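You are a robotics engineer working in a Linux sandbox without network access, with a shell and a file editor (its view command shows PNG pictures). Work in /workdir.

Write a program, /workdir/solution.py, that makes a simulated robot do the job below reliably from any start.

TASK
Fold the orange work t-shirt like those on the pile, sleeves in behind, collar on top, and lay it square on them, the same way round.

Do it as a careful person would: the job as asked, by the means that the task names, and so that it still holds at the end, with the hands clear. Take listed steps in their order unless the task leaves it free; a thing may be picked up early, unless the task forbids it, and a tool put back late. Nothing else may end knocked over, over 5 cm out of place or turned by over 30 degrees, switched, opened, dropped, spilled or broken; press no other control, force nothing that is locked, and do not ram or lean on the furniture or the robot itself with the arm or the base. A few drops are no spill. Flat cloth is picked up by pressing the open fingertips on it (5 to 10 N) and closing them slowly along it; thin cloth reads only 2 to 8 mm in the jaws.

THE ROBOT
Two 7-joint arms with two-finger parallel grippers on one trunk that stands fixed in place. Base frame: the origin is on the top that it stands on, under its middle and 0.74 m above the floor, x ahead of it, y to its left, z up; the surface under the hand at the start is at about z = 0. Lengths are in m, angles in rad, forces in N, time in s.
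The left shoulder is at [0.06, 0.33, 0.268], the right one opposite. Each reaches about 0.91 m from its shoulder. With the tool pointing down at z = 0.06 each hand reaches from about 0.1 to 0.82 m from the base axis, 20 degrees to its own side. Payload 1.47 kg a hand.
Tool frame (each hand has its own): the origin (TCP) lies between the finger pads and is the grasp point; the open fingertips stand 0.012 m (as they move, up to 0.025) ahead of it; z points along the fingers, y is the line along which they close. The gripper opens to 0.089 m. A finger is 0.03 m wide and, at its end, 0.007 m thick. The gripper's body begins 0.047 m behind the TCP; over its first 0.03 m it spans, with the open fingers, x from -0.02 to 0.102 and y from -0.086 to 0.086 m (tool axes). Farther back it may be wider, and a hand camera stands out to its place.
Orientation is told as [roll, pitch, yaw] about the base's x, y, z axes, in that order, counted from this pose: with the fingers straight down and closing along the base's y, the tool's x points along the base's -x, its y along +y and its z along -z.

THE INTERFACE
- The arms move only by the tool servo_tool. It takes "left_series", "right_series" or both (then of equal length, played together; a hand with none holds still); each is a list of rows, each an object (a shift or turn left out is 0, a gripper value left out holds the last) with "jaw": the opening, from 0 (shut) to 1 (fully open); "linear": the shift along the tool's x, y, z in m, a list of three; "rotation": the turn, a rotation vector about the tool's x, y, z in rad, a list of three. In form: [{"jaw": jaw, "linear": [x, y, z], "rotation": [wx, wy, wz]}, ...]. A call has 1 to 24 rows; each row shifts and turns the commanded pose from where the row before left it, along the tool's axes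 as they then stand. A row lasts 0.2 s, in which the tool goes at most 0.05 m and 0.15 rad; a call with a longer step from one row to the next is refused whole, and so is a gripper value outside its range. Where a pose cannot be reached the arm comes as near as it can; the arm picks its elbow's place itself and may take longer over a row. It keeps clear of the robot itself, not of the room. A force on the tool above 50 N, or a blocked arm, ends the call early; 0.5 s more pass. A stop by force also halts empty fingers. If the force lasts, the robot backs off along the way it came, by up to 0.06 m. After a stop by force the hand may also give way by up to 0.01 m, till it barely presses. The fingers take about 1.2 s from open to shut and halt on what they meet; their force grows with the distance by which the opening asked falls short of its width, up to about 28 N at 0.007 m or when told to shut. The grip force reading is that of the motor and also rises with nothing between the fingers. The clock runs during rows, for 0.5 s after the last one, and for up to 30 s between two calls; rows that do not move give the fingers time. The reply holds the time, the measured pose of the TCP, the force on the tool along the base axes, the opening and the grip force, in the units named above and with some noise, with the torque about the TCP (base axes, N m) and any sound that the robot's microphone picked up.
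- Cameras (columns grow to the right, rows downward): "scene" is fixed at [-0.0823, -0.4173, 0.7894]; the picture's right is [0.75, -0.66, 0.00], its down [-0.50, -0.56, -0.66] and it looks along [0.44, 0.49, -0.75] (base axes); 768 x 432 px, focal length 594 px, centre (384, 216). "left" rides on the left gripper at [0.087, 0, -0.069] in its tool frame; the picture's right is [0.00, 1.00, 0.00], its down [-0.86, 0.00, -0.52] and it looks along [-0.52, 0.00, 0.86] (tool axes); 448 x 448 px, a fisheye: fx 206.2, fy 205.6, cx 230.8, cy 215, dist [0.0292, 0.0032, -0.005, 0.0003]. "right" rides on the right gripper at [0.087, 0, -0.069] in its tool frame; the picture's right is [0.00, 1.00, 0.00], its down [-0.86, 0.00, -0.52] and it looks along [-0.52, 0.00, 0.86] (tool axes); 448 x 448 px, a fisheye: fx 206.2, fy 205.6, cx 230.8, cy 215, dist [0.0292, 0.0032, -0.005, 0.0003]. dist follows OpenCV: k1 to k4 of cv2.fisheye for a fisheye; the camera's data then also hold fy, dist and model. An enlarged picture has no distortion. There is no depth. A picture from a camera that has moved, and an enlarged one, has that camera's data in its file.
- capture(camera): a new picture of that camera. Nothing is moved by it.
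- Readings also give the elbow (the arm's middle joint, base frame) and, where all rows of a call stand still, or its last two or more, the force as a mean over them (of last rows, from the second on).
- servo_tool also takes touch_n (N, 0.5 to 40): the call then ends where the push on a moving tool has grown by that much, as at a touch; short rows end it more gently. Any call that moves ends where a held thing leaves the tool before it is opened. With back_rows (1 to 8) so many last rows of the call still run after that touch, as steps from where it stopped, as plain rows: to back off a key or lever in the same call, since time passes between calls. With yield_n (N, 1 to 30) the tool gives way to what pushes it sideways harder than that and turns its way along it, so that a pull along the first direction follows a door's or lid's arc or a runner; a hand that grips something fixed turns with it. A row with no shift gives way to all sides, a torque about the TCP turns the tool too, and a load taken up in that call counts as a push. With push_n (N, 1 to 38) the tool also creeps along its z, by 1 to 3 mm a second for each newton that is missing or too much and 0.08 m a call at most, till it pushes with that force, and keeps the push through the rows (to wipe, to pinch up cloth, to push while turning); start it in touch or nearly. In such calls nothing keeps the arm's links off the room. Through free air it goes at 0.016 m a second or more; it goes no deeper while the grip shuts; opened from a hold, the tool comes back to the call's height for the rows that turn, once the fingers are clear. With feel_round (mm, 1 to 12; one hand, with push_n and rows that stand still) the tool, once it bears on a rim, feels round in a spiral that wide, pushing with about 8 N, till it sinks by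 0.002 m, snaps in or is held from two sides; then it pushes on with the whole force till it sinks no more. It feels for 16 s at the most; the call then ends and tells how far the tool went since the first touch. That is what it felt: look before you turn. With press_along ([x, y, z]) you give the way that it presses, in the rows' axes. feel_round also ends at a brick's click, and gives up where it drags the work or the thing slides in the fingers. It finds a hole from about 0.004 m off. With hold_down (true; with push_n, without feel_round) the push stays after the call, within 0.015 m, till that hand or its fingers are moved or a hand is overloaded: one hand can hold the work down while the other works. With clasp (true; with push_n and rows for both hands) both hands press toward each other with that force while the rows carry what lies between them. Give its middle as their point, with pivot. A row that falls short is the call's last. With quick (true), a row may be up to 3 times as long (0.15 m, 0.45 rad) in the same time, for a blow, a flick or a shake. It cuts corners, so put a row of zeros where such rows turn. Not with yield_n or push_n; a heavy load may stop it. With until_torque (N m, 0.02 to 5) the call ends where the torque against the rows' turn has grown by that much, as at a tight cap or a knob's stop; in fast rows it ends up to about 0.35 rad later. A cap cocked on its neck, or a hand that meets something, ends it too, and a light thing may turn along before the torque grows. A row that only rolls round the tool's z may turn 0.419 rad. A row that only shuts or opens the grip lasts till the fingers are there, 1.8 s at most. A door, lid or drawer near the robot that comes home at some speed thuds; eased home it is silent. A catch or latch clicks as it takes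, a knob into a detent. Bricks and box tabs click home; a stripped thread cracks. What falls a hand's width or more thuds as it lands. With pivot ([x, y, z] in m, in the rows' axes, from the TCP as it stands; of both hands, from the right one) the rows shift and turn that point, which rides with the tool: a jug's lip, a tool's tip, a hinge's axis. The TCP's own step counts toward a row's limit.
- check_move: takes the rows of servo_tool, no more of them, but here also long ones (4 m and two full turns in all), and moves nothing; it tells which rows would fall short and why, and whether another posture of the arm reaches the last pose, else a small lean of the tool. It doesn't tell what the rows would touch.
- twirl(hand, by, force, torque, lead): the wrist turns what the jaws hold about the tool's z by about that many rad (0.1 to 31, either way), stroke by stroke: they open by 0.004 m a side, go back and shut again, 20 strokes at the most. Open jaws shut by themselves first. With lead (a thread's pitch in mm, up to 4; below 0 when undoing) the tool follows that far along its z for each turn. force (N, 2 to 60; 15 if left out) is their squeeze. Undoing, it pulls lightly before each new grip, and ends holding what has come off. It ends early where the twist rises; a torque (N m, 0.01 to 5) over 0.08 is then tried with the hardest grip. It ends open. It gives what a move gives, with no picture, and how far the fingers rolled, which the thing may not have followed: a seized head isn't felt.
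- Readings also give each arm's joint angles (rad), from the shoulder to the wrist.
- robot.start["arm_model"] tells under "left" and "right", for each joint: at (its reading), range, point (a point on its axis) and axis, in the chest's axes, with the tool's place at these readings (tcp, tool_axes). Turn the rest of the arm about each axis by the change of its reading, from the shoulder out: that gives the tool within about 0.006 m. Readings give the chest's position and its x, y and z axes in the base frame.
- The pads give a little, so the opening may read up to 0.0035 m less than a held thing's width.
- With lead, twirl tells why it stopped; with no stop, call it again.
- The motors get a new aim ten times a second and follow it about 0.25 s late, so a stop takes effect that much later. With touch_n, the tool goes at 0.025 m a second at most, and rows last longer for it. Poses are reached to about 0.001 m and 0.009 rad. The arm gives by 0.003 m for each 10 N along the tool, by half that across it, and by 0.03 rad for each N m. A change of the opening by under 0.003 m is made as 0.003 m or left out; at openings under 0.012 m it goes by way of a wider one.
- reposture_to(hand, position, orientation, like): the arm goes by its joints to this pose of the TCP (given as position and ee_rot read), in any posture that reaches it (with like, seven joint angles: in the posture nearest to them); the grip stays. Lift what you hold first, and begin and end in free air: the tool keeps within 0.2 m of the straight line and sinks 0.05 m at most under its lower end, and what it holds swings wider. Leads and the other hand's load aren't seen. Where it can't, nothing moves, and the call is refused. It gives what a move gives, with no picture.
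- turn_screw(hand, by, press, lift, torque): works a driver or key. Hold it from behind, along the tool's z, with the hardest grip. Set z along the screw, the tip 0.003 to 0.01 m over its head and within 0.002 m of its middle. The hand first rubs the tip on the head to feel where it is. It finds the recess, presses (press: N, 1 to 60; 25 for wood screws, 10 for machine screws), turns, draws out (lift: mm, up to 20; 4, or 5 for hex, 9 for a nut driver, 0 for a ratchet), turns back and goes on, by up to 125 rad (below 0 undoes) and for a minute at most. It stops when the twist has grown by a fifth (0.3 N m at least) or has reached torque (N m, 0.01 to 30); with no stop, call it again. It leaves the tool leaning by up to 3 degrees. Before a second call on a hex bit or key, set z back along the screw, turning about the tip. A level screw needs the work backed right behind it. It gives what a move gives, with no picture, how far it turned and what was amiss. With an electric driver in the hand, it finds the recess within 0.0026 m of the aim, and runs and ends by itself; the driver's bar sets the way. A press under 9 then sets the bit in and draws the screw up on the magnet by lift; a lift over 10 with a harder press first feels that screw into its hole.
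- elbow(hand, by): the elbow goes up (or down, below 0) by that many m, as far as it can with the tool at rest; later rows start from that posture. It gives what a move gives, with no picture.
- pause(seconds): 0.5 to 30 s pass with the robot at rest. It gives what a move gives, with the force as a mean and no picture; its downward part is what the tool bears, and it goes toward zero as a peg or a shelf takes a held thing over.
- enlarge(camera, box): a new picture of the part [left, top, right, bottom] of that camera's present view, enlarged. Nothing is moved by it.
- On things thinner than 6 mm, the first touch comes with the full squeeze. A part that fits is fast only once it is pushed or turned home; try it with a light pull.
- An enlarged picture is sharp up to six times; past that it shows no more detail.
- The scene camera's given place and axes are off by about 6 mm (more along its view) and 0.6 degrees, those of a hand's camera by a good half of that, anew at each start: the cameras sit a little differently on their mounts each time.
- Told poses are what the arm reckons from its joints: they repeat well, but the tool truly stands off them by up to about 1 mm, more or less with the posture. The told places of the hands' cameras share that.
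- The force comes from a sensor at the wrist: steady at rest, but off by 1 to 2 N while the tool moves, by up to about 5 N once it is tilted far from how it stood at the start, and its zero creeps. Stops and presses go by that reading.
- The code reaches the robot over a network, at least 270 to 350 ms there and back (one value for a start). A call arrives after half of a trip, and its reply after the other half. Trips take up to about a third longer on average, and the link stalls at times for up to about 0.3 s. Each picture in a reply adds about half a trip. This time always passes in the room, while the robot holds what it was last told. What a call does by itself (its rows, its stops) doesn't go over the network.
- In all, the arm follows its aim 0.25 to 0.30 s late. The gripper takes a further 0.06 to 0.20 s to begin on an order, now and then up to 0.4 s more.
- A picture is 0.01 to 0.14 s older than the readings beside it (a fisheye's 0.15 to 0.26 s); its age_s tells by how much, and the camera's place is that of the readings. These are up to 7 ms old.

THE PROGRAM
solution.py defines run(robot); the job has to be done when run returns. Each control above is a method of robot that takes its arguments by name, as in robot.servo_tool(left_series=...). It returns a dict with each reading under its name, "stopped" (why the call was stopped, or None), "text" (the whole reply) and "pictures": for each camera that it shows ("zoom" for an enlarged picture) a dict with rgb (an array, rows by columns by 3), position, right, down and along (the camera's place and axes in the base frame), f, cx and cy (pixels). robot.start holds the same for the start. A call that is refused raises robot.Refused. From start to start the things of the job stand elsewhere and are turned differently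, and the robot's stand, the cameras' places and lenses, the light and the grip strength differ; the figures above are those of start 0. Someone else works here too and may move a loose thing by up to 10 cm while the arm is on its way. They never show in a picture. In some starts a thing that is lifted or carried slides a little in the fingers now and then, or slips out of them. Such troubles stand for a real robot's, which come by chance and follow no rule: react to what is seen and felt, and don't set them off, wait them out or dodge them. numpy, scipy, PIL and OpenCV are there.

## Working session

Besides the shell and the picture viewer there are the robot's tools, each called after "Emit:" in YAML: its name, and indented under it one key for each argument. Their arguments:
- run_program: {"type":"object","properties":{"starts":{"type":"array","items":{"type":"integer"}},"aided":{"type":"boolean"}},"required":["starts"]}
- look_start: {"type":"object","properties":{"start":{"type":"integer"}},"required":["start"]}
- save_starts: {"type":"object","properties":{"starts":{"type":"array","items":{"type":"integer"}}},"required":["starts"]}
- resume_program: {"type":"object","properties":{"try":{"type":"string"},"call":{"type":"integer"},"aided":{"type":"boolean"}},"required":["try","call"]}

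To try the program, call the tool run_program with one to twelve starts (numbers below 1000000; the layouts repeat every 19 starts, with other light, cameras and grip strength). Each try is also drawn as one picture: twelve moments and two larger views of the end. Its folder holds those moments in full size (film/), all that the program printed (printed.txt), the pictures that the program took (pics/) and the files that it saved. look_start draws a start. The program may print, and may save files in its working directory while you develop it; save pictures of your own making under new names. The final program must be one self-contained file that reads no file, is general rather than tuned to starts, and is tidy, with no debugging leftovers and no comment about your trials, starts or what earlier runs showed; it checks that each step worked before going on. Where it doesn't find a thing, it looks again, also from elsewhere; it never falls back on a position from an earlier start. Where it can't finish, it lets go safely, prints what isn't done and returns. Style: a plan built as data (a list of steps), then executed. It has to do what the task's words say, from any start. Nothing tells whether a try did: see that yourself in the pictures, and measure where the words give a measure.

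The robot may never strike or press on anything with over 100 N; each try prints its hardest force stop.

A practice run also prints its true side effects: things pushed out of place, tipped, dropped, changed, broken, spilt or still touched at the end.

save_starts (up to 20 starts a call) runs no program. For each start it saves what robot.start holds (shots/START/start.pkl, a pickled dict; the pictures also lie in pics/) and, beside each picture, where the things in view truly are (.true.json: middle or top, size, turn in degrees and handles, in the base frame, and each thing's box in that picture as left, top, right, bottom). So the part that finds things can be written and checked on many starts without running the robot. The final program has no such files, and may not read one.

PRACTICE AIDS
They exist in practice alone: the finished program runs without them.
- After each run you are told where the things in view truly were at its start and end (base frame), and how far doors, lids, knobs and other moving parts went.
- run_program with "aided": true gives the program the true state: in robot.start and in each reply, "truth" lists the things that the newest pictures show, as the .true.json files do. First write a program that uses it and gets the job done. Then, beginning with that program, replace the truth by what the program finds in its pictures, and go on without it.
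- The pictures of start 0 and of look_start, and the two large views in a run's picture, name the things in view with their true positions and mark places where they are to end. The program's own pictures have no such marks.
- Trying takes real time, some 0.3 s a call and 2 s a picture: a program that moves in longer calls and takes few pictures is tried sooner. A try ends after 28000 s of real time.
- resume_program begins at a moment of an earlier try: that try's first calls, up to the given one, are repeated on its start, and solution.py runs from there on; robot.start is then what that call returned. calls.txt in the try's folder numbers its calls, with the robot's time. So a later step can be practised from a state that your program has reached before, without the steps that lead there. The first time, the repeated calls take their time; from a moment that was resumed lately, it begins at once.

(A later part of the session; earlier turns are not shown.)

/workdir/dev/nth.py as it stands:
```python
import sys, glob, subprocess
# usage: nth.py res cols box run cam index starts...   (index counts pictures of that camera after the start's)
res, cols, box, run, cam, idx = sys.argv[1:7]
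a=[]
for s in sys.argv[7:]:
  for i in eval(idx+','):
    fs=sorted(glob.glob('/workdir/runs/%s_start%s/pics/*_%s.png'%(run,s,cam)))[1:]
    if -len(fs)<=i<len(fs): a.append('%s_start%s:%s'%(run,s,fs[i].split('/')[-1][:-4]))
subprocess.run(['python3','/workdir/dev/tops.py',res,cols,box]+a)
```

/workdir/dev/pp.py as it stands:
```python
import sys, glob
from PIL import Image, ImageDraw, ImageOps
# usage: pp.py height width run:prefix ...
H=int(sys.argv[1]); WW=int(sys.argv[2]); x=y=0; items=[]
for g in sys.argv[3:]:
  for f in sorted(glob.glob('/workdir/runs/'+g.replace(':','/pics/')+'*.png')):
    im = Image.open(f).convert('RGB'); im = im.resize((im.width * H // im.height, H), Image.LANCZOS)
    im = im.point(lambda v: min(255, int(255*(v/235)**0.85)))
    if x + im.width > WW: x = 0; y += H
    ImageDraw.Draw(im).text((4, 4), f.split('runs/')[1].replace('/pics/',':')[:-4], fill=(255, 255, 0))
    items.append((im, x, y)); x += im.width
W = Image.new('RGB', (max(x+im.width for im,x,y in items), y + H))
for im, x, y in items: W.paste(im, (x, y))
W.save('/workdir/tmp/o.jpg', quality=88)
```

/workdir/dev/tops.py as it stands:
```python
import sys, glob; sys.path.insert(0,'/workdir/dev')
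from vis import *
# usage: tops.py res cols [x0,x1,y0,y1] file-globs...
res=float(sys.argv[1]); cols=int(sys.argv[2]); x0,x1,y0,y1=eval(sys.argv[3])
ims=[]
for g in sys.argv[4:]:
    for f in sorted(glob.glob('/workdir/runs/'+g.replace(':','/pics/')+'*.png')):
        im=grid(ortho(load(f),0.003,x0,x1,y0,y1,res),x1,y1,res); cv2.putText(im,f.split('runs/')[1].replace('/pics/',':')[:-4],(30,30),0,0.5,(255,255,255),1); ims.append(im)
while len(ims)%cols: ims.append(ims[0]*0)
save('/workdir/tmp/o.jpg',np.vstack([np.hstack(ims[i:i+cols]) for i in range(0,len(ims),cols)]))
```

View /workdir/tmp/o1.jpg

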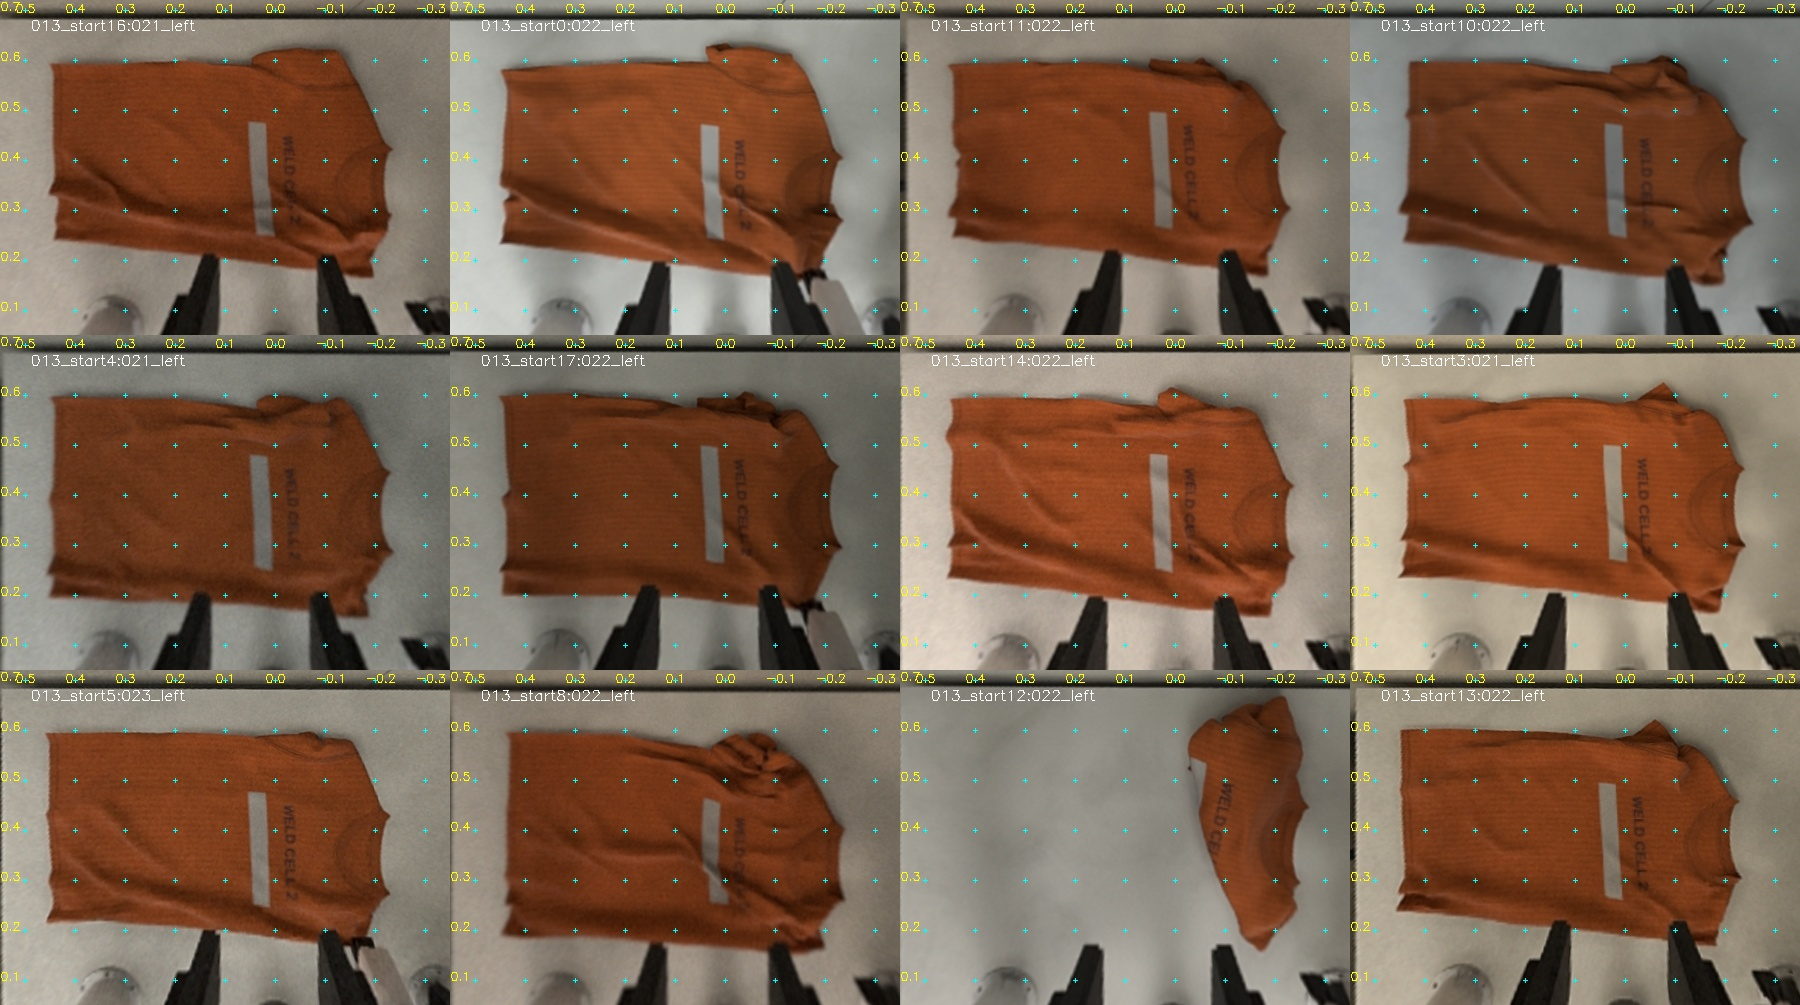

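View /workdir/tmp/o.jpg

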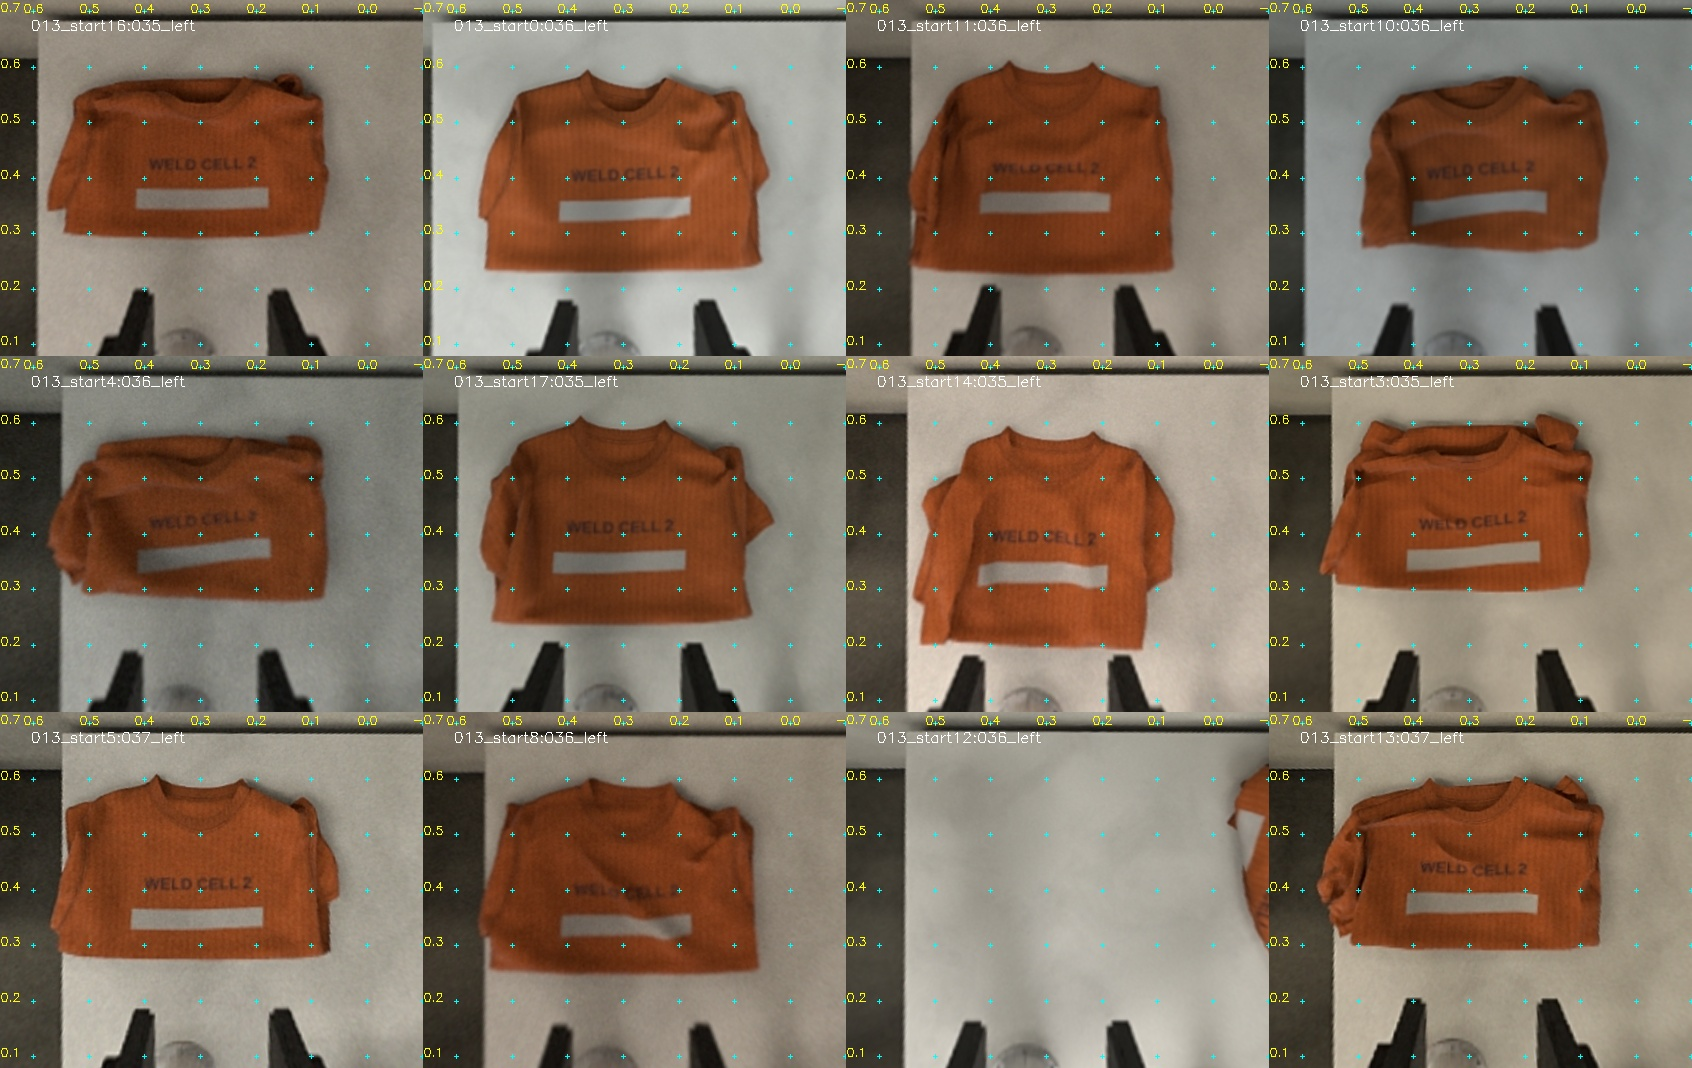

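```bash
cd /workdir; python3 dev/nth.py 0.0016 4 "[0.08,0.66,-0.5,0.2]" 013 right 3 16 0 11 10 4 17 14 3 5 8 13; cp tmp/o.jpg tmp/o1.jpg; for s in 0 11 17; do echo "--- $s"; grep -v "^    [lr] \|PILE\|^   sides\|^   ends" runs/013_start$s/log.txt | sed -n '/HALF/,$p' | cut -c1-250; grep -A2 "== pressed\|== grabbed\|== hang2\|== tucked" runs/013_start$s/log.txt | cut -c1-100 | tail -16; done; ls runs/013_start0/pics | grep png | tr '\n' ' '
```

```text
--- 0
HALF c [347, 299] ang -1.3 stripe [232, 37] tips [[241, 70], [233, -70]]
== half t=79.8 real 1197 
hem [[0.117, 0.237], [0.125, -0.221], [0.095, -0.204], [0.033, 0.206]]
shove [ 0.265 -0.586] -0.26 [ 0.385 -0.605] -0.06 off -0.026
== shoved t=91.6 real 1212 
    PTRUTH [([0.387, -0.597, 0.029], -1.0, 0), ([0.392, -0.595, 0.009], -4.0, 0)]
    TRUTH {'name': 'orange work t-shirt', 'centre': [0.398, 0.3, 0.01], 'corners': [[0.251, 0.055, 0.001], [0.549, 0.09, 0.009], [0.553, 0.488, 0.008], [0.243, 0.547, 0.013]], 'top_z': 0.036, 'own_corners': [[0.469, 0.533, 0.002], [0.467, 0.075, 0.00
shove [ 0.386 -0.596] -0.02 [ 0.385 -0.16 ] 0.08 off -0.000
== shoved t=106.2 real 1233 
    PTRUTH [([0.382, -0.162, 0.029], 6.0, 0), ([0.385, -0.157, 0.009], 5.0, 0)]
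    TRUTH {'name': 'orange work t-shirt', 'centre': [0.398, 0.3, 0.01], 'corners': [[0.251, 0.055, 0.001], [0.549, 0.09, 0.009], [0.553, 0.488, 0.008], [0.243, 0.547, 0.013]], 'top_z': 0.036, 'own_corners': [[0.469, 0.533, 0.002], [0.467, 0.075, 0.00
== pile here t=110.7 real 1240 
side spots -0.10150339883513161 0.1819932023297368
== pressed t=117.3 real 1277 
== grabbed t=120.8 real 1351 
== hang2 t=129.5 real 1547 
    TRUTH [[0.301, -0.189, 0.118], [0.281, -0.277, 0.323], [0.479, -0.233, 0.445], [0.419, -0.185, 0.109]] [0.554, -0.211, 0.453] 0.11 0.614
    TRUTH [[0.285, -0.199, 0.041], [0.248, -0.065, 0.075], [0.428, 0.004, 0.161], [0.411, -0.196, 0.044]] [0.516, 0.03, 0.193] 0.2 0.353
== tucked t=138.2 real 1732 
    TRUTH [[0.286, -0.2, 0.041], [0.247, -0.09, 0.061], [0.451, -0.142, 0.043], [0.411, -0.197, 0.041]] [0.546, -0.149, 0.041] 0.34 0.086
    PTRUTH [([0.382, -0.162, 0.029], 6.0, 0), ([0.385, -0.157, 0.009], 5.0, 0)]
    TRUTH {'name': 'orange work t-shirt', 'centre': [0.312, -0.159, 0.049], 'corners': [[0.211, -0.33, 0.046], [0.546, -0.298, 0.052], [0.508, -0.001, 0.047], [0.119, -0.049, 0.03]], 'top_z': 0.085, 'own_corners': [[0.286, -0.2, 0.041], [0.247, -0.08
== stack t=144.4 real 1792 
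    TRUTH [[0.286, -0.2, 0.041], [0.247, -0.089, 0.061], [0.451, -0.141, 0.043], [0.411, -0.196, 0.042]] [0.546, -0.148, 0.041] 0.35 0.085
BOX [-0.24  -0.156] [0.182 0.145] stripe [ 0.002 -0.004]
shove [ 0.381 -0.16 ] 0.12 [ 0.37  -0.614] -0.26 off 0.007
== shoved t=155.9 real 1951 
    PTRUTH [([0.365, -0.611, 0.029], -16.0, 0), ([0.366, -0.608, 0.009], -17.0, 0)]
    TRUTH {'name': 'orange work t-shirt', 'centre': [0.297, -0.583, 0.047], 'corners': [[0.456, -0.807, 0.044], [0.54, -0.513, 0.047], [0.164, -0.404, 0.028], [0.137, -0.701, 0.037]], 'top_z': 0.084, 'own_corners': [[0.26, -0.611, 0.041], [0.263, -0.
shove [ 0.359 -0.609] -0.24 [ 0.265 -0.586] -0.26 off 0.001
OFF right [ 0.4747 -0.647   0.0397] [ 0.479 -0.644  0.031]
== shoved t=169.9 real 2009 
    PTRUTH [([0.274, -0.594, 0.029], -16.0, 0), ([0.316, -0.6, 0.009], -16.0, 0)]
    TRUTH {'name': 'orange work t-shirt', 'centre': [0.203, -0.566, 0.046], 'corners': [[0.36, -0.79, 0.04], [0.445, -0.497, 0.047], [0.082, -0.391, 0.01], [0.041, -0.684, 0.03]], 'top_z': 0.083, 'own_corners': [[0.166, -0.594, 0.041], [0.168, -0.477
HOME [-0.00072851 -0.00338608] 0.04712905651280547
== end t=177.6 real 2026 
    TRUTH [[0.166, -0.594, 0.041], [0.168, -0.477, 0.059], [0.336, -0.606, 0.042], [0.282, -0.64, 0.043]] [0.423, -0.649, 0.041] 0.35 0.083
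    l [0.5264, -0.1624, 0.0544] err 0.001 F [-0.6, 0.3, -0.5] w 0.0051 4.9 q [0.59, 0.96, 0.37, 1.15
    r [0.176, -0.1647, 0.0315] err 0.002 F [1.4, -0.1, 4.9] w 0.0037 27.9 q [0.94, -0.4, 0.03, 3.08,
--
== pressed t=117.3 real 1277 
    l [0.5256, 0.1533, 0.0272] err 0.003 F [-0.8, 0.6, 4.3] w 0.0401 0.5 q [0.19, 0.42, 0.17, 2.13, 
    r [0.2628, 0.1576, 0.0289] err 0.004 F [-0.9, -1.1, 6.8] w 0.0405 0.2 q [2.13, 0.88, -1.08, 1.94
== grabbed t=120.8 real 1351 
    l [0.5249, 0.1534, 0.0553] err 0.002 F [-0.2, 0.3, 0.0] w 0.0037 27.9 q [0.18, 0.36, 0.18, 2.13,
    r [0.2622, 0.1576, 0.0559] err 0.001 F [0.2, 0.3, -0.1] w 0.0044 28.1 q [2.16, 0.85, -1.14, 1.93
== hang2 t=129.5 real 1547 
    l [0.4984, -0.1976, 0.6089] err 0.001 F [-0.5, -0.1, -0.7] w 0.0037 27.8 q [-1.58, -0.43, 2.07, 
    r [0.2299, -0.2289, 0.6111] err 0.001 F [0.3, -0.3, -0.6] w 0.0044 27.5 q [2.55, 0.56, -2.78, 1.
--
== tucked t=138.2 real 1732 
    l [0.5093, -0.285, 0.0733] err 0.002 F [0.0, 0.1, 2.1] w 0.0031 27.9 q [-1.84, -1.17, 2.38, 0.96
    r [0.2405, -0.32, 0.0769] err 0.003 F [-0.1, 0.8, 2.3] w 0.0044 27.8 q [2.38, 0.99, -2.13, 2.99,
--- 11
HALF c [359, 303] ang -2.7 stripe [228, 38] tips [[243, 74], [248, -74]]
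== half t=81.3 real 1175 
hem [[0.086, 0.222], [0.152, -0.199], [0.087, -0.18], [0.005, 0.235]]
shove [ 0.179 -0.659] -0.09 [ 0.385 -0.658] 0.1 off -0.015
== shoved t=93.0 real 1189 
    PTRUTH [([0.385, -0.649, 0.029], 7.0, 0), ([0.39, -0.638, 0.009], 5.0, 0)]
    TRUTH {'name': 'orange work t-shirt', 'centre': [0.39, 0.302, 0.01], 'corners': [[0.231, 0.076, 0.009], [0.563, 0.104, 0.016], [0.56, 0.462, 0.02], [0.249, 0.547, 0.014]], 'top_z': 0.051, 'own_corners': [[0.456, 0.521, 0.002], [0.502, 0.097, 0.00
shove [ 0.382 -0.646] 0.11 [ 0.385 -0.16 ] 0.08 off 0.016
== shoved t=108.3 real 1214 
    PTRUTH [([0.38, -0.159, 0.029], 6.0, 0), ([0.382, -0.154, 0.009], 5.0, 0)]
    TRUTH {'name': 'orange work t-shirt', 'centre': [0.39, 0.302, 0.01], 'corners': [[0.231, 0.076, 0.009], [0.563, 0.104, 0.016], [0.56, 0.462, 0.02], [0.249, 0.547, 0.014]], 'top_z': 0.051, 'own_corners': [[0.456, 0.521, 0.002], [0.502, 0.097, 0.00
== pile here t=111.9 real 1221 
side spots -0.11676228093520859 0.15147543812958283
== pressed t=118.8 real 1272 
== grabbed t=125.2 real 1476 
== hang2 t=132.9 real 1645 
    TRUTH [[0.246, -0.25, 0.113], [0.137, -0.266, 0.286], [0.46, -0.241, 0.426], [0.415, -0.22, 0.11]] [0.555, -0.201, 0.445] 0.09 0.608
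    TRUTH [[0.234, -0.228, 0.044], [0.107, -0.064, 0.043], [0.427, -0.008, 0.157], [0.399, -0.202, 0.048]] [0.511, 0.038, 0.175] 0.21 0.349
== tucked t=141.6 real 1814 
    TRUTH [[0.236, -0.228, 0.041], [0.111, -0.07, 0.004], [0.45, -0.13, 0.048], [0.4, -0.205, 0.041]] [0.534, -0.135, 0.041] 0.34 0.092
    PTRUTH [([0.38, -0.159, 0.029], 6.0, 0), ([0.382, -0.154, 0.009], 5.0, 0)]
    TRUTH {'name': 'orange work t-shirt', 'centre': [0.296, -0.161, 0.046], 'corners': [[0.186, -0.31, 0.04], [0.544, -0.299, 0.029], [0.529, -0.062, 0.067], [0.103, -0.064, 0.014]], 'top_z': 0.092, 'own_corners': [[0.236, -0.228, 0.041], [0.111, -0.
== stack t=147.3 real 1873 
    TRUTH [[0.236, -0.228, 0.041], [0.111, -0.07, 0.004], [0.449, -0.129, 0.047], [0.4, -0.205, 0.04]] [0.535, -0.134, 0.041] 0.35 0.092
BOX [-0.249 -0.153] [0.184 0.143] stripe [ 0.004 -0.006]
shove [ 0.374 -0.156] 0.11 [ 0.37  -0.677] -0.09 off 0.008
== shoved t=159.5 real 2042 
    PTRUTH [([0.383, -0.675, 0.029], -7.0, 0), ([0.387, -0.68, 0.009], -6.0, 0)]
    TRUTH {'name': 'orange work t-shirt', 'centre': [0.296, -0.656, 0.044], 'corners': [[0.5, -0.851, 0.019], [0.547, -0.622, 0.067], [0.135, -0.503, 0.015], [0.159, -0.775, 0.042]], 'top_z': 0.089, 'own_corners': [[0.223, -0.707, 0.041], [0.141, -0.
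shove [ 0.371 -0.673] -0.13 [ 0.179 -0.659] -0.09 off -0.010
== shoved t=174.9 real 2098 
    PTRUTH [([0.182, -0.651, 0.029], -7.0, 0), ([0.193, -0.659, 0.009], -6.0, 0)]
    TRUTH {'name': 'orange work t-shirt', 'centre': [0.096, -0.633, 0.044], 'corners': [[0.297, -0.827, 0.018], [0.345, -0.599, 0.066], [-0.056, -0.484, 0.002], [-0.042, -0.751, 0.039]], 'top_z': 0.088, 'own_corners': [[0.021, -0.683, 0.041], [-0.048
HOME [-0.01079967  0.01218728] -0.025308413561781026
== end t=181.9 real 2111 
    TRUTH [[0.021, -0.683, 0.041], [-0.048, -0.495, 0.002], [0.251, -0.643, 0.047], [0.185, -0.704, 0.04]] [0.332, -0.669, 0.041] 0.34 0.088
    l [0.5378, -0.133, 0.0531] err 0.001 F [-0.5, 0.6, -0.7] w 0.0051 5.5 q [0.5, 0.92, 0.41, 1.24, 
    r [0.1935, -0.1626, 0.0537] err 0.002 F [0.9, 0.5, -0.3] w 0.0059 12.9 q [0.53, -0.58, 0.56, 3.0
--
== pressed t=118.8 real 1272 
    l [0.5045, 0.1508, 0.0295] err 0.005 F [-2.9, -0.7, 10.3] w 0.0381 1.8 q [0.08, 0.38, 0.3, 2.2, 
    r [0.2574, 0.1675, 0.028] err 0.004 F [-0.4, -1.6, 8.3] w 0.0408 1.3 q [1.2, 0.51, -0.01, 1.98, 
== grabbed t=125.2 real 1476 
    l [0.503, 0.1535, 0.054] err 0.001 F [-0.3, 0.5, -0.5] w 0.0043 5.2 q [0.06, 0.32, 0.32, 2.21, -
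    r [0.2569, 0.1657, 0.0532] err 0.002 F [0.3, 0.2, -0.4] w 0.0043 25.2 q [1.21, 0.45, -0.02, 1.98
== hang2 t=132.9 real 1645 
    l [0.4751, -0.1964, 0.611] err 0.001 F [-1.9, 0.8, -0.7] w 0.0041 4.8 q [1.37, 0.29, -0.65, 1.04
    r [0.2229, -0.2228, 0.6084] err 0.002 F [1.4, 0.1, -1.0] w 0.0041 24.6 q [1.14, -0.5, -0.2, 1.25
--
== tucked t=141.6 real 1814 
    l [0.4841, -0.288, 0.0746] err 0.002 F [-0.4, 0.4, 0.4] w 0.0041 4.8 q [1.2, 1.06, -0.44, 1.01, 
    r [0.2316, -0.3126, 0.0735] err 0.001 F [0.1, 1.1, 2.1] w 0.0041 24.9 q [0.67, -0.76, -0.71, 3.0
--- 17
HALF c [353, 308] ang -1.4 stripe [237, 37] tips [[253, 74], [249, -74]]
== half t=75.1 real 1263 
hem [[0.161, 0.201], [0.176, -0.172], [0.094, -0.261], [0.025, 0.206]]
shove [ 0.265 -0.661] 0.4 [ 0.385 -0.623] 0.2 off 0.025
== shoved t=84.7 real 1276 
    PTRUTH [([0.386, -0.621, 0.029], 14.0, 0), ([0.388, -0.612, 0.009], 11.0, 0)]
    TRUTH {'name': 'orange work t-shirt', 'centre': [0.398, 0.304, 0.01], 'corners': [[0.551, 0.091, 0.01], [0.557, 0.483, 0.014], [0.246, 0.528, 0.016], [0.255, 0.066, 0.01]], 'top_z': 0.045, 'own_corners': [[0.519, 0.505, 0.002], [0.525, 0.132, 0.0
shove [ 0.381 -0.624] 0.22 [ 0.385 -0.16 ] 0.08 off 0.028
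== shoved t=100.0 real 1298 
    PTRUTH [([0.374, -0.163, 0.029], 6.0, 0), ([0.375, -0.158, 0.009], 5.0, 0)]
    TRUTH {'name': 'orange work t-shirt', 'centre': [0.398, 0.304, 0.01], 'corners': [[0.551, 0.091, 0.01], [0.557, 0.483, 0.014], [0.246, 0.528, 0.016], [0.255, 0.066, 0.01]], 'top_z': 0.045, 'own_corners': [[0.519, 0.505, 0.002], [0.525, 0.132, 0.0
== pile here t=103.7 real 1304 
side spots -0.10247240399482684 0.18005519201034634
== pressed t=110.5 real 1347 
== grabbed t=117.0 real 1515 
== hang2 t=126.4 real 1717 
    TRUTH [[0.283, -0.217, 0.093], [0.125, -0.237, 0.264], [0.449, -0.23, 0.419], [0.427, -0.198, 0.113]] [0.551, -0.2, 0.467] 0.1 0.614
    TRUTH [[0.272, -0.212, 0.041], [0.112, 0.008, 0.022], [0.401, -0.011, 0.153], [0.4, -0.181, 0.042]] [0.501, 0.053, 0.215] 0.22 0.359
== tucked t=134.4 real 1855 
    TRUTH [[0.273, -0.212, 0.041], [0.079, -0.032, 0.002], [0.428, -0.143, 0.053], [0.4, -0.181, 0.04]] [0.539, -0.165, 0.041] 0.37 0.085
    PTRUTH [([0.374, -0.163, 0.029], 6.0, 0), ([0.375, -0.158, 0.009], 5.0, 0)]
    TRUTH {'name': 'orange work t-shirt', 'centre': [0.294, -0.159, 0.044], 'corners': [[0.191, -0.321, 0.048], [0.519, -0.311, 0.054], [0.5, -0.004, 0.049], [0.057, -0.041, 0.005]], 'top_z': 0.085, 'own_corners': [[0.273, -0.212, 0.041], [0.079, -0.
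== stack t=141.2 real 1915 
    TRUTH [[0.273, -0.212, 0.041], [0.079, -0.032, 0.002], [0.428, -0.143, 0.054], [0.4, -0.181, 0.04]] [0.54, -0.164, 0.041] 0.38 0.085
BOX [-0.245 -0.164] [0.186 0.146] stripe [ 0.002 -0.016]
shove [ 0.369 -0.165] 0.11 [ 0.37  -0.616] 0.4 off 0.027
== shoved t=153.3 real 2084 
    PTRUTH [([0.411, -0.597, 0.029], 22.0, 0), ([0.412, -0.605, 0.009], 22.0, 0)]
    TRUTH {'name': 'orange work t-shirt', 'centre': [0.33, -0.62, 0.041], 'corners': [[0.263, -0.802, 0.025], [0.587, -0.707, 0.023], [0.497, -0.425, 0.052], [0.069, -0.557, 0.013]], 'top_z': 0.084, 'own_corners': [[0.325, -0.678, 0.041], [0.092, -0.
shove [ 0.401 -0.606] 0.42 [ 0.265 -0.661] 0.4 off 0.008
== shoved t=166.8 real 2133 
    PTRUTH [([0.269, -0.66, 0.029], 22.0, 0), ([0.275, -0.667, 0.009], 22.0, 0)]
    TRUTH {'name': 'orange work t-shirt', 'centre': [0.189, -0.684, 0.041], 'corners': [[0.121, -0.865, 0.023], [0.444, -0.773, 0.025], [0.355, -0.489, 0.053], [-0.059, -0.612, 0.007]], 'top_z': 0.084, 'own_corners': [[0.182, -0.741, 0.041], [-0.032,
HOME [-0.00751062 -0.00844888] 0.017892814445897853
== end t=172.3 real 2141 
    TRUTH [[0.182, -0.741, 0.041], [-0.032, -0.588, 0.002], [0.315, -0.641, 0.052], [0.298, -0.68, 0.041]] [0.428, -0.639, 0.041] 0.37 0.084
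    l [0.5526, -0.1392, 0.0534] err 0.001 F [-0.1, -0.3, -0.3] w 0.0037 27.8 q [0.55, 0.97, 0.36, 1.
    r [0.176, -0.1653, 0.0308] err 0.001 F [1.7, -0.1, 3.9] w 0.0037 28.0 q [0.43, -0.47, 0.71, 3.06
--
== pressed t=110.5 real 1347 
    l [0.5318, 0.1598, 0.0278] err 0.004 F [-1.8, -0.4, 7.3] w 0.0408 1.0 q [0.18, 0.43, 0.17, 2.12,
    r [0.2665, 0.1673, 0.0285] err 0.004 F [0.1, -2.4, 7.4] w 0.0401 1.1 q [1.19, 0.52, -0.02, 1.96,
== grabbed t=117.0 real 1515 
    l [0.5302, 0.1604, 0.0546] err 0.001 F [0.2, -0.3, -0.4] w 0.0041 27.8 q [0.18, 0.36, 0.17, 2.12
    r [0.2659, 0.1663, 0.0542] err 0.002 F [0.3, -0.1, 0.0] w 0.0027 7.5 q [1.19, 0.46, -0.02, 1.96,
== hang2 t=126.4 real 1717 
    l [0.4844, -0.1908, 0.6113] err 0.003 F [0.0, -0.7, -0.8] w 0.0037 28.2 q [-1.54, -0.41, 2.04, 1
    r [0.2164, -0.2236, 0.6092] err 0.001 F [0.7, 0.0, -0.9] w 0.0027 7.2 q [1.17, -0.5, -0.2, 1.24,
--
== tucked t=134.4 real 1855 
    l [0.4985, -0.2932, 0.077] err 0.005 F [-0.6, -1.2, 0.3] w 0.0031 27.8 q [-1.82, -1.16, 2.39, 0.
    r [0.2279, -0.3242, 0.0737] err 0.001 F [0.5, 0.5, 0.1] w 0.0027 7.1 q [0.66, -0.8, -0.78, 3.02,
000_left.png 000_right.png 000_scene.png 003_left.png 004_right.png 009_left.png 012_left.png 022_left.png 031_scene.png 036_left.png 044_right.png 049_right.png 057_scene.png 059_scene.png 061_scene.png 063_right.png 064_scene.png 065_zoom.png 070_right.png 078_right.png 079_scene.png 
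```

View /workdir/tmp/o1.jpg

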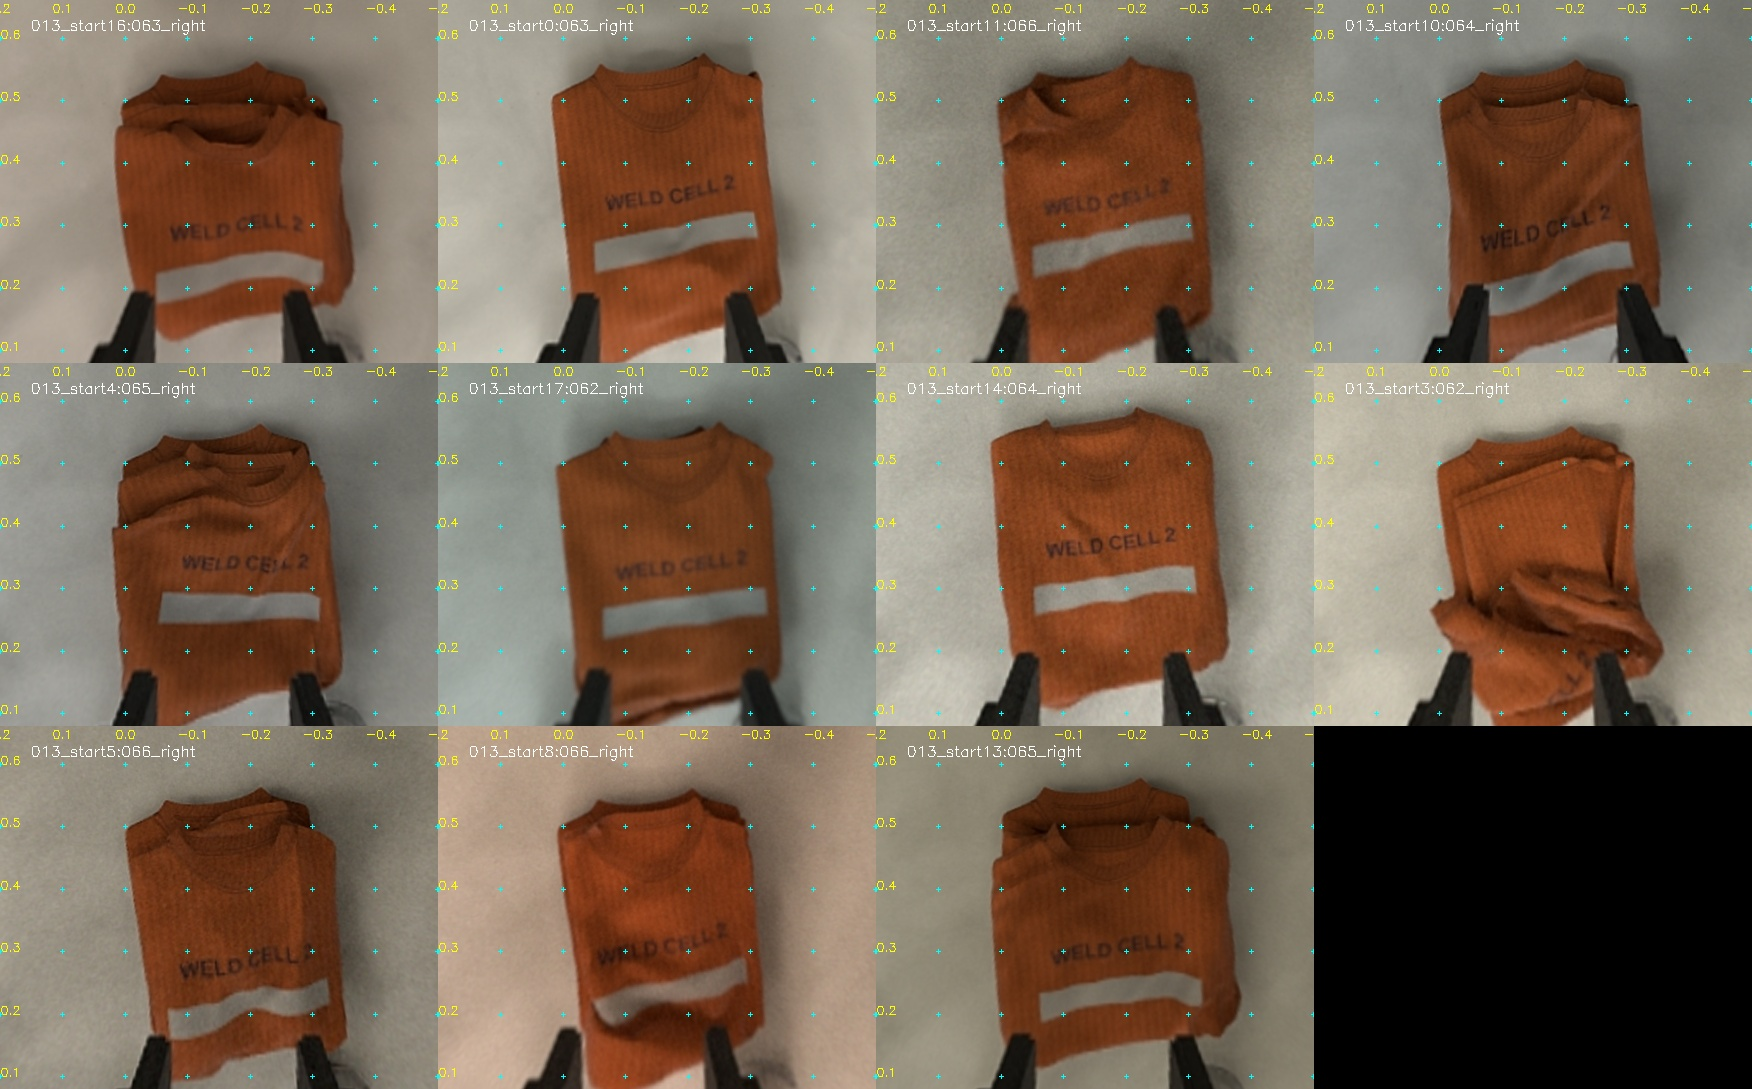

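```bash
cd /workdir; for s in 16 0 11 10 4 17 14 3 5 8 13; do echo "--- $s $(sed -n 2p runs/013_start$s/printed.txt)"; grep "^spots" runs/013_start$s/log.txt; grep -A3 "== hang t" runs/013_start$s/log.txt | grep TRUTH; grep -B1 -A2 "^HALF" runs/013_start$s/log.txt | cut -c1-170 | grep -v sides; grep "^hem\|^side sp" runs/013_start$s/log.txt; done; grep -n "NOTE\|OFF\|STOP" runs/013_start*/log.txt | cut -c1-250; python3 dev/pp.py 320 1720 "013_start16:0[2-7]?_scene" "013_start0:0[2-6]?_scene" 
```

```text
--- 16 u 0.185 0.1 0.325 0.32
spots [0.17184579 0.16552533] [ 0.19640434 -0.17250072]
    TRUTH [[0.472, 0.506, 0.071], [0.567, 0.142, 0.09], [0.583, 0.127, 0.621], [0.576, 0.503, 0.549]] [0.564, 0.303, 0.645] 0.1 0.702
    TRUTH [[0.488, 0.499, 0.002], [0.561, 0.167, 0.001], [0.459, 0.165, 0.005], [0.426, 0.485, 0.008]] [0.541, 0.299, 0.01] 0.37 0.046
HALF c [366, 297] ang 0.8 stripe [236, 37] tips [[211, 79], [213, -79]]
   ends [[-64, 210], [-67, 211], [-68, 212], [-67, 211], [-67, 207]]
hem [[0.125, 0.201], [0.193, -0.132], [0.091, -0.133], [0.063, 0.187]]
side spots -0.06577451855408079 0.205
--- 0 keep 0.195 0.1 0.337 0.32
spots [0.18182196 0.17801371] [ 0.20173133 -0.17338854]
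    TRUTH [[0.478, 0.53, 0.059], [0.538, 0.109, 0.077], [0.562, 0.089, 0.558], [0.554, 0.501, 0.512]] [0.576, 0.312, 0.624] 0.13 0.693
    TRUTH [[0.469, 0.533, 0.002], [0.467, 0.075, 0.008], [0.437, 0.093, 0.012], [0.384, 0.504, 0.005]] [0.565, 0.293, 0.002] 0.45 0.036
HALF c [347, 299] ang -1.3 stripe [232, 37] tips [[241, 70], [233, -70]]
   ends [[-110, 222], [-110, 237], [-109, 215], [-105, 230], [-102, 217]]
hem [[0.117, 0.237], [0.125, -0.221], [0.095, -0.204], [0.033, 0.206]]
side spots -0.10150339883513161 0.1819932023297368
--- 11 v 0.185 0.1 0.337 0.32
spots [0.16254384 0.15739992] [ 0.19195707 -0.18738756]
    TRUTH [[0.457, 0.525, 0.071], [0.538, 0.137, 0.082], [0.562, 0.145, 0.584], [0.496, 0.532, 0.525]] [0.567, 0.305, 0.693] 0.12 0.716
    TRUTH [[0.456, 0.521, 0.002], [0.502, 0.097, 0.002], [0.438, 0.119, 0.013], [0.375, 0.538, 0.009]] [0.587, 0.295, 0.002] 0.46 0.051
HALF c [359, 303] ang -2.7 stripe [228, 38] tips [[243, 74], [248, -74]]
   ends [[-127, 219], [-128, 237], [-126, 227], [-123, 242], [-118, 226]]
hem [[0.086, 0.222], [0.152, -0.199], [0.087, -0.18], [0.005, 0.235]]
side spots -0.11676228093520859 0.15147543812958283
--- 10 u 0.15 0.1 0.337 0.32
spots [0.18395757 0.13815424] [ 0.19012287 -0.13931199]
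    TRUTH [[0.492, 0.443, 0.038], [0.514, 0.146, 0.073], [0.562, 0.189, 0.609], [0.48, 0.415, 0.467]] [0.559, 0.298, 0.652] 0.09 0.713
    TRUTH [[0.481, 0.436, 0.002], [0.505, 0.155, 0.001], [0.459, 0.145, 0.021], [0.335, 0.419, 0.056]] [0.547, 0.291, 0.018] 0.33 0.056
HALF c [354, 283] ang 2.2 stripe [242, 39] tips [[210, 52], [224, -52]]
   ends [[-59, 201], [-69, 209], [-74, 217], [-80, 224], [-82, 205]]
hem [[0.133, 0.148], [0.146, -0.134], [0.1, -0.142], [-0.014, 0.136]]
side spots -0.07933369557481364 0.205
--- 4 u 0.185 0.06 0.325 0.33
spots [0.16702215 0.17503164] [ 0.17822604 -0.19290865]
    TRUTH [[0.486, 0.473, 0.063], [0.523, 0.158, 0.108], [0.499, 0.21, 0.628], [0.471, 0.541, 0.539]] [0.573, 0.305, 0.648] 0.12 0.704
    TRUTH [[0.496, 0.458, 0.003], [0.577, 0.131, 0.002], [0.464, 0.192, 0.013], [0.392, 0.543, 0.015]] [0.537, 0.306, 0.013] 0.38 0.047
HALF c [366, 296] ang 14.8 stripe [238, 38] tips [[227, 64], [198, -64]]
   ends [[-42, 234], [-62, 227], [-80, 216], [-98, 201], [-116, 182]]
hem [[0.167, 0.124], [0.162, -0.213], [0.068, -0.125], [0.088, 0.233]]
side spots -0.12095022027263397 0.14309955945473207
--- 17 keep 0.195 0.06 0.337 0.33
spots [0.16260001 0.17222675] [ 0.19504258 -0.20421766]
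    TRUTH [[0.523, 0.503, 0.068], [0.548, 0.129, 0.074], [0.579, 0.098, 0.554], [0.522, 0.533, 0.532]] [0.577, 0.316, 0.649] 0.13 0.695
    TRUTH [[0.519, 0.505, 0.002], [0.525, 0.132, 0.002], [0.441, 0.045, 0.001], [0.383, 0.514, 0.012]] [0.585, 0.301, 0.002] 0.45 0.045
HALF c [353, 308] ang -1.4 stripe [237, 37] tips [[253, 74], [249, -74]]
   ends [[-112, 230], [-110, 246], [-109, 233], [-106, 244], [-104, 222]]
hem [[0.161, 0.201], [0.176, -0.172], [0.094, -0.261], [0.025, 0.206]]
side spots -0.10247240399482684 0.18005519201034634
--- 14 v 0.15 0.1 0.347 0.33
spots [0.19735932 0.13500258] [ 0.22067482 -0.13810323]
    TRUTH [[0.452, 0.5, 0.04], [0.468, 0.172, 0.058], [0.565, 0.19, 0.5], [0.546, 0.448, 0.458]] [0.544, 0.305, 0.695] 0.11 0.717
    TRUTH [[0.468, 0.492, 0.003], [0.486, 0.15, 0.009], [0.393, 0.116, 0.001], [0.338, 0.416, 0.017]] [0.566, 0.291, 0.002] 0.42 0.045
HALF c [332, 305] ang -3.0 stripe [230, 39] tips [[254, 76], [252, -76]]
   ends [[-126, 232], [-127, 247], [-128, 236], [-126, 246], [-122, 234]]
hem [[0.126, 0.194], [0.162, -0.147], [0.071, -0.186], [0.0, 0.111]]
side spots -0.12409139876199828 0.13681720247600346
--- 3 u 0.185 0.1 0.31 0.31
spots [0.1700522  0.15751093] [ 0.1860394 -0.1887146]
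    TRUTH [[0.532, 0.49, 0.058], [0.513, 0.19, 0.097], [0.533, 0.207, 0.633], [0.533, 0.542, 0.514]] [0.562, 0.308, 0.666] 0.09 0.717
    TRUTH [[0.558, 0.495, 0.006], [0.612, 0.178, 0.009], [0.467, 0.177, 0.006], [0.385, 0.547, 0.004]] [0.552, 0.304, 0.012] 0.37 0.044
HALF c [363, 293] ang 8.6 stripe [238, 37] tips [[239, 51], [226, -51]]
   ends [[-40, 256], [-49, 239], [-61, 234], [-71, 225], [-76, 214]]
hem [[0.223, 0.17], [0.229, -0.151], [0.086, -0.13], [0.06, 0.248]]
side spots -0.07734925863271196 0.205
--- 5 keep 0.195 0.1 0.32 0.31
spots [0.17477981 0.18641723] [ 0.20746863 -0.17973572]
    TRUTH [[0.469, 0.52, 0.055], [0.543, 0.105, 0.072], [0.569, 0.117, 0.548], [0.564, 0.521, 0.513]] [0.576, 0.315, 0.642] 0.11 0.694
    TRUTH [[0.491, 0.503, 0.002], [0.548, 0.116, 0.002], [0.434, 0.066, 0.003], [0.388, 0.51, 0.007]] [0.584, 0.302, 0.002] 0.42 0.044
HALF c [351, 307] ang -0.7 stripe [232, 37] tips [[251, 74], [245, -74]]
   ends [[-71, 229], [-70, 244], [-69, 231], [-69, 240], [-68, 222]]
hem [[0.137, 0.198], [0.199, -0.188], [0.086, -0.24], [0.034, 0.204]]
side spots -0.06564869562557445 0.205
--- 8 v 0.185 0.06 0.32 0.31
spots [0.16045094 0.1648412 ] [ 0.21420863 -0.16158645]
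    TRUTH [[0.531, 0.494, 0.074], [0.507, 0.117, 0.078], [0.549, 0.139, 0.588], [0.551, 0.524, 0.52]] [0.575, 0.304, 0.678] 0.13 0.707
    TRUTH [[0.55, 0.511, 0.002], [0.526, 0.107, 0.001], [0.449, 0.131, 0.006], [0.39, 0.52, 0.013]] [0.593, 0.292, 0.002] 0.43 0.045
HALF c [338, 296] ang -1.9 stripe [235, 38] tips [[257, 68], [254, -68]]
   ends [[-85, 238], [-85, 257], [-83, 246], [-81, 252], [-79, 219]]
hem [[0.204, 0.222], [0.194, -0.182], [0.116, -0.161], [0.044, 0.226]]
side spots -0.07782690421558465 0.205
--- 13 u 0.2 0.1 0.32 0.33
spots [0.15376512 0.1582025 ] [ 0.18051425 -0.18542163]
    TRUTH [[0.481, 0.499, 0.078], [0.564, 0.113, 0.09], [0.567, 0.126, 0.626], [0.485, 0.497, 0.526]] [0.527, 0.301, 0.721] 0.09 0.741
    TRUTH [[0.51, 0.51, 0.002], [0.595, 0.133, 0.006], [0.483, 0.147, 0.006], [0.403, 0.577, 0.003]] [0.579, 0.296, 0.015] 0.4 0.049
HALF c [380, 297] ang -1.1 stripe [233, 36] tips [[216, 78], [223, -78]]
   ends [[-81, 198], [-81, 208], [-82, 208], [-81, 215], [-78, 212]]
hem [[0.126, 0.215], [0.218, -0.16], [0.106, -0.148], [0.018, 0.28]]
side spots -0.07908429723305858 0.205
runs/013_start0/log.txt:112:OFF right [ 0.4747 -0.647   0.0397] [ 0.479 -0.644  0.031]
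runs/013_start12/log.txt:15:NOTE ['left hand out of reach, approached as far as the arm can: row 13 (row 13: the arm would meet the other arm; short by 0.02 m and 0.0 rad)']
runs/013_start12/log.txt:16:OFF left [ 0.173  -0.2202  0.109 ] [ 0.169 -0.224  0.09 ]
runs/013_start12/log.txt:22:OFF left [ 0.1721 -0.2205  0.0728] [ 0.168 -0.225  0.054]
runs/013_start12/log.txt:26:OFF left [0.3378 0.2766 0.3522] [0.334 0.273 0.334]
runs/013_start12/log.txt:27:OFF left [0.5844 0.4232 0.6384] [0.58 0.42 0.62]
runs/013_start12/log.txt:28:OFF left [0.2143 0.4239 0.0483] [0.209 0.42  0.03 ]
runs/013_start12/log.txt:32:OFF left [0.4746 0.0242 0.4184] [0.47 0.02 0.4 ]
runs/013_start12/log.txt:40:OFF left [ 0.4412 -0.3264  0.2537] [ 0.435 -0.33   0.235]
runs/013_start12/log.txt:41:NOTE ['left hand out of reach, approached as far as the arm can: row 7 (row 7: the arm is stretched; short by 0.029 m and 0.087 rad)']
runs/013_start12/log.txt:42:OFF left [ 0.4238 -0.4883  0.1768] [ 0.412 -0.572  0.05 ]
runs/013_start12/log.txt:43:OFF right [ 0.3155 -0.7567  0.1221] [ 0.327 -0.815  0.05 ]
runs/013_start12/log.txt:44:NOTE ['left hand out of reach, approached as far as the arm can: row 2 (row 2: the arm is stretched; short by 0.009 m and 0.0 rad)']
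runs/013_start12/log.txt:45:OFF left [ 0.4263 -0.4868  0.171 ] [ 0.412 -0.572  0.024]
runs/013_start12/log.txt:46:OFF right [ 0.3161 -0.7574  0.1068] [ 0.327 -0.815  0.024]
runs/013_start12/log.txt:50:OFF left [ 0.4136 -0.4855  0.1988] [ 0.412 -0.572  0.054]
runs/013_start12/log.txt:51:OFF right [ 0.3148 -0.757   0.1363] [ 0.327 -0.815  0.054]
runs/013_start12/log.txt:56:OFF left [0.3742 0.0758 0.5138] [ 0.5   -0.028  0.388]
runs/013_start12/log.txt:57:OFF right [ 0.446  -0.2403  0.4627] [ 0.316 -0.287  0.388]
runs/013_start12/log.txt:58:NOTE ['right hand out of reach, approached as far as the arm can: row 5 (row 5: the arm is stretched; short by 0.009 m and 0.0 rad)']
runs/013_start12/log.txt:59:OFF left [0.3831 0.2379 0.572 ] [0.505 0.457 0.69 ]
runs/013_start12/log.txt:60:OFF right [ 0.4819 -0.0639  0.5146] [0.505 0.123 0.69 ]
runs/013_start12/log.txt:65:OFF left [0.1773 0.4755 0.289 ] [0.255 0.457 0.35 ]
runs/013_start12/log.txt:66:OFF right [0.1572 0.2056 0.4838] [0.255 0.123 0.35 ]
runs/013_start12/log.txt:67:STOPPED stopped in row 12 (left hand): the force on the tool passed its limit at 50 N (the readings are from after the stop); the commanded pose is now the measured one
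runs/013_start14/log.txt:115:STOPPED stopped in row 3 (right hand): the held thing left the tool; the commanded pose is now the measured one
runs/013_start8/log.txt:115:STOPPED stopped in row 3 (right hand): the held thing left the tool; the commanded pose is now the measured one
```

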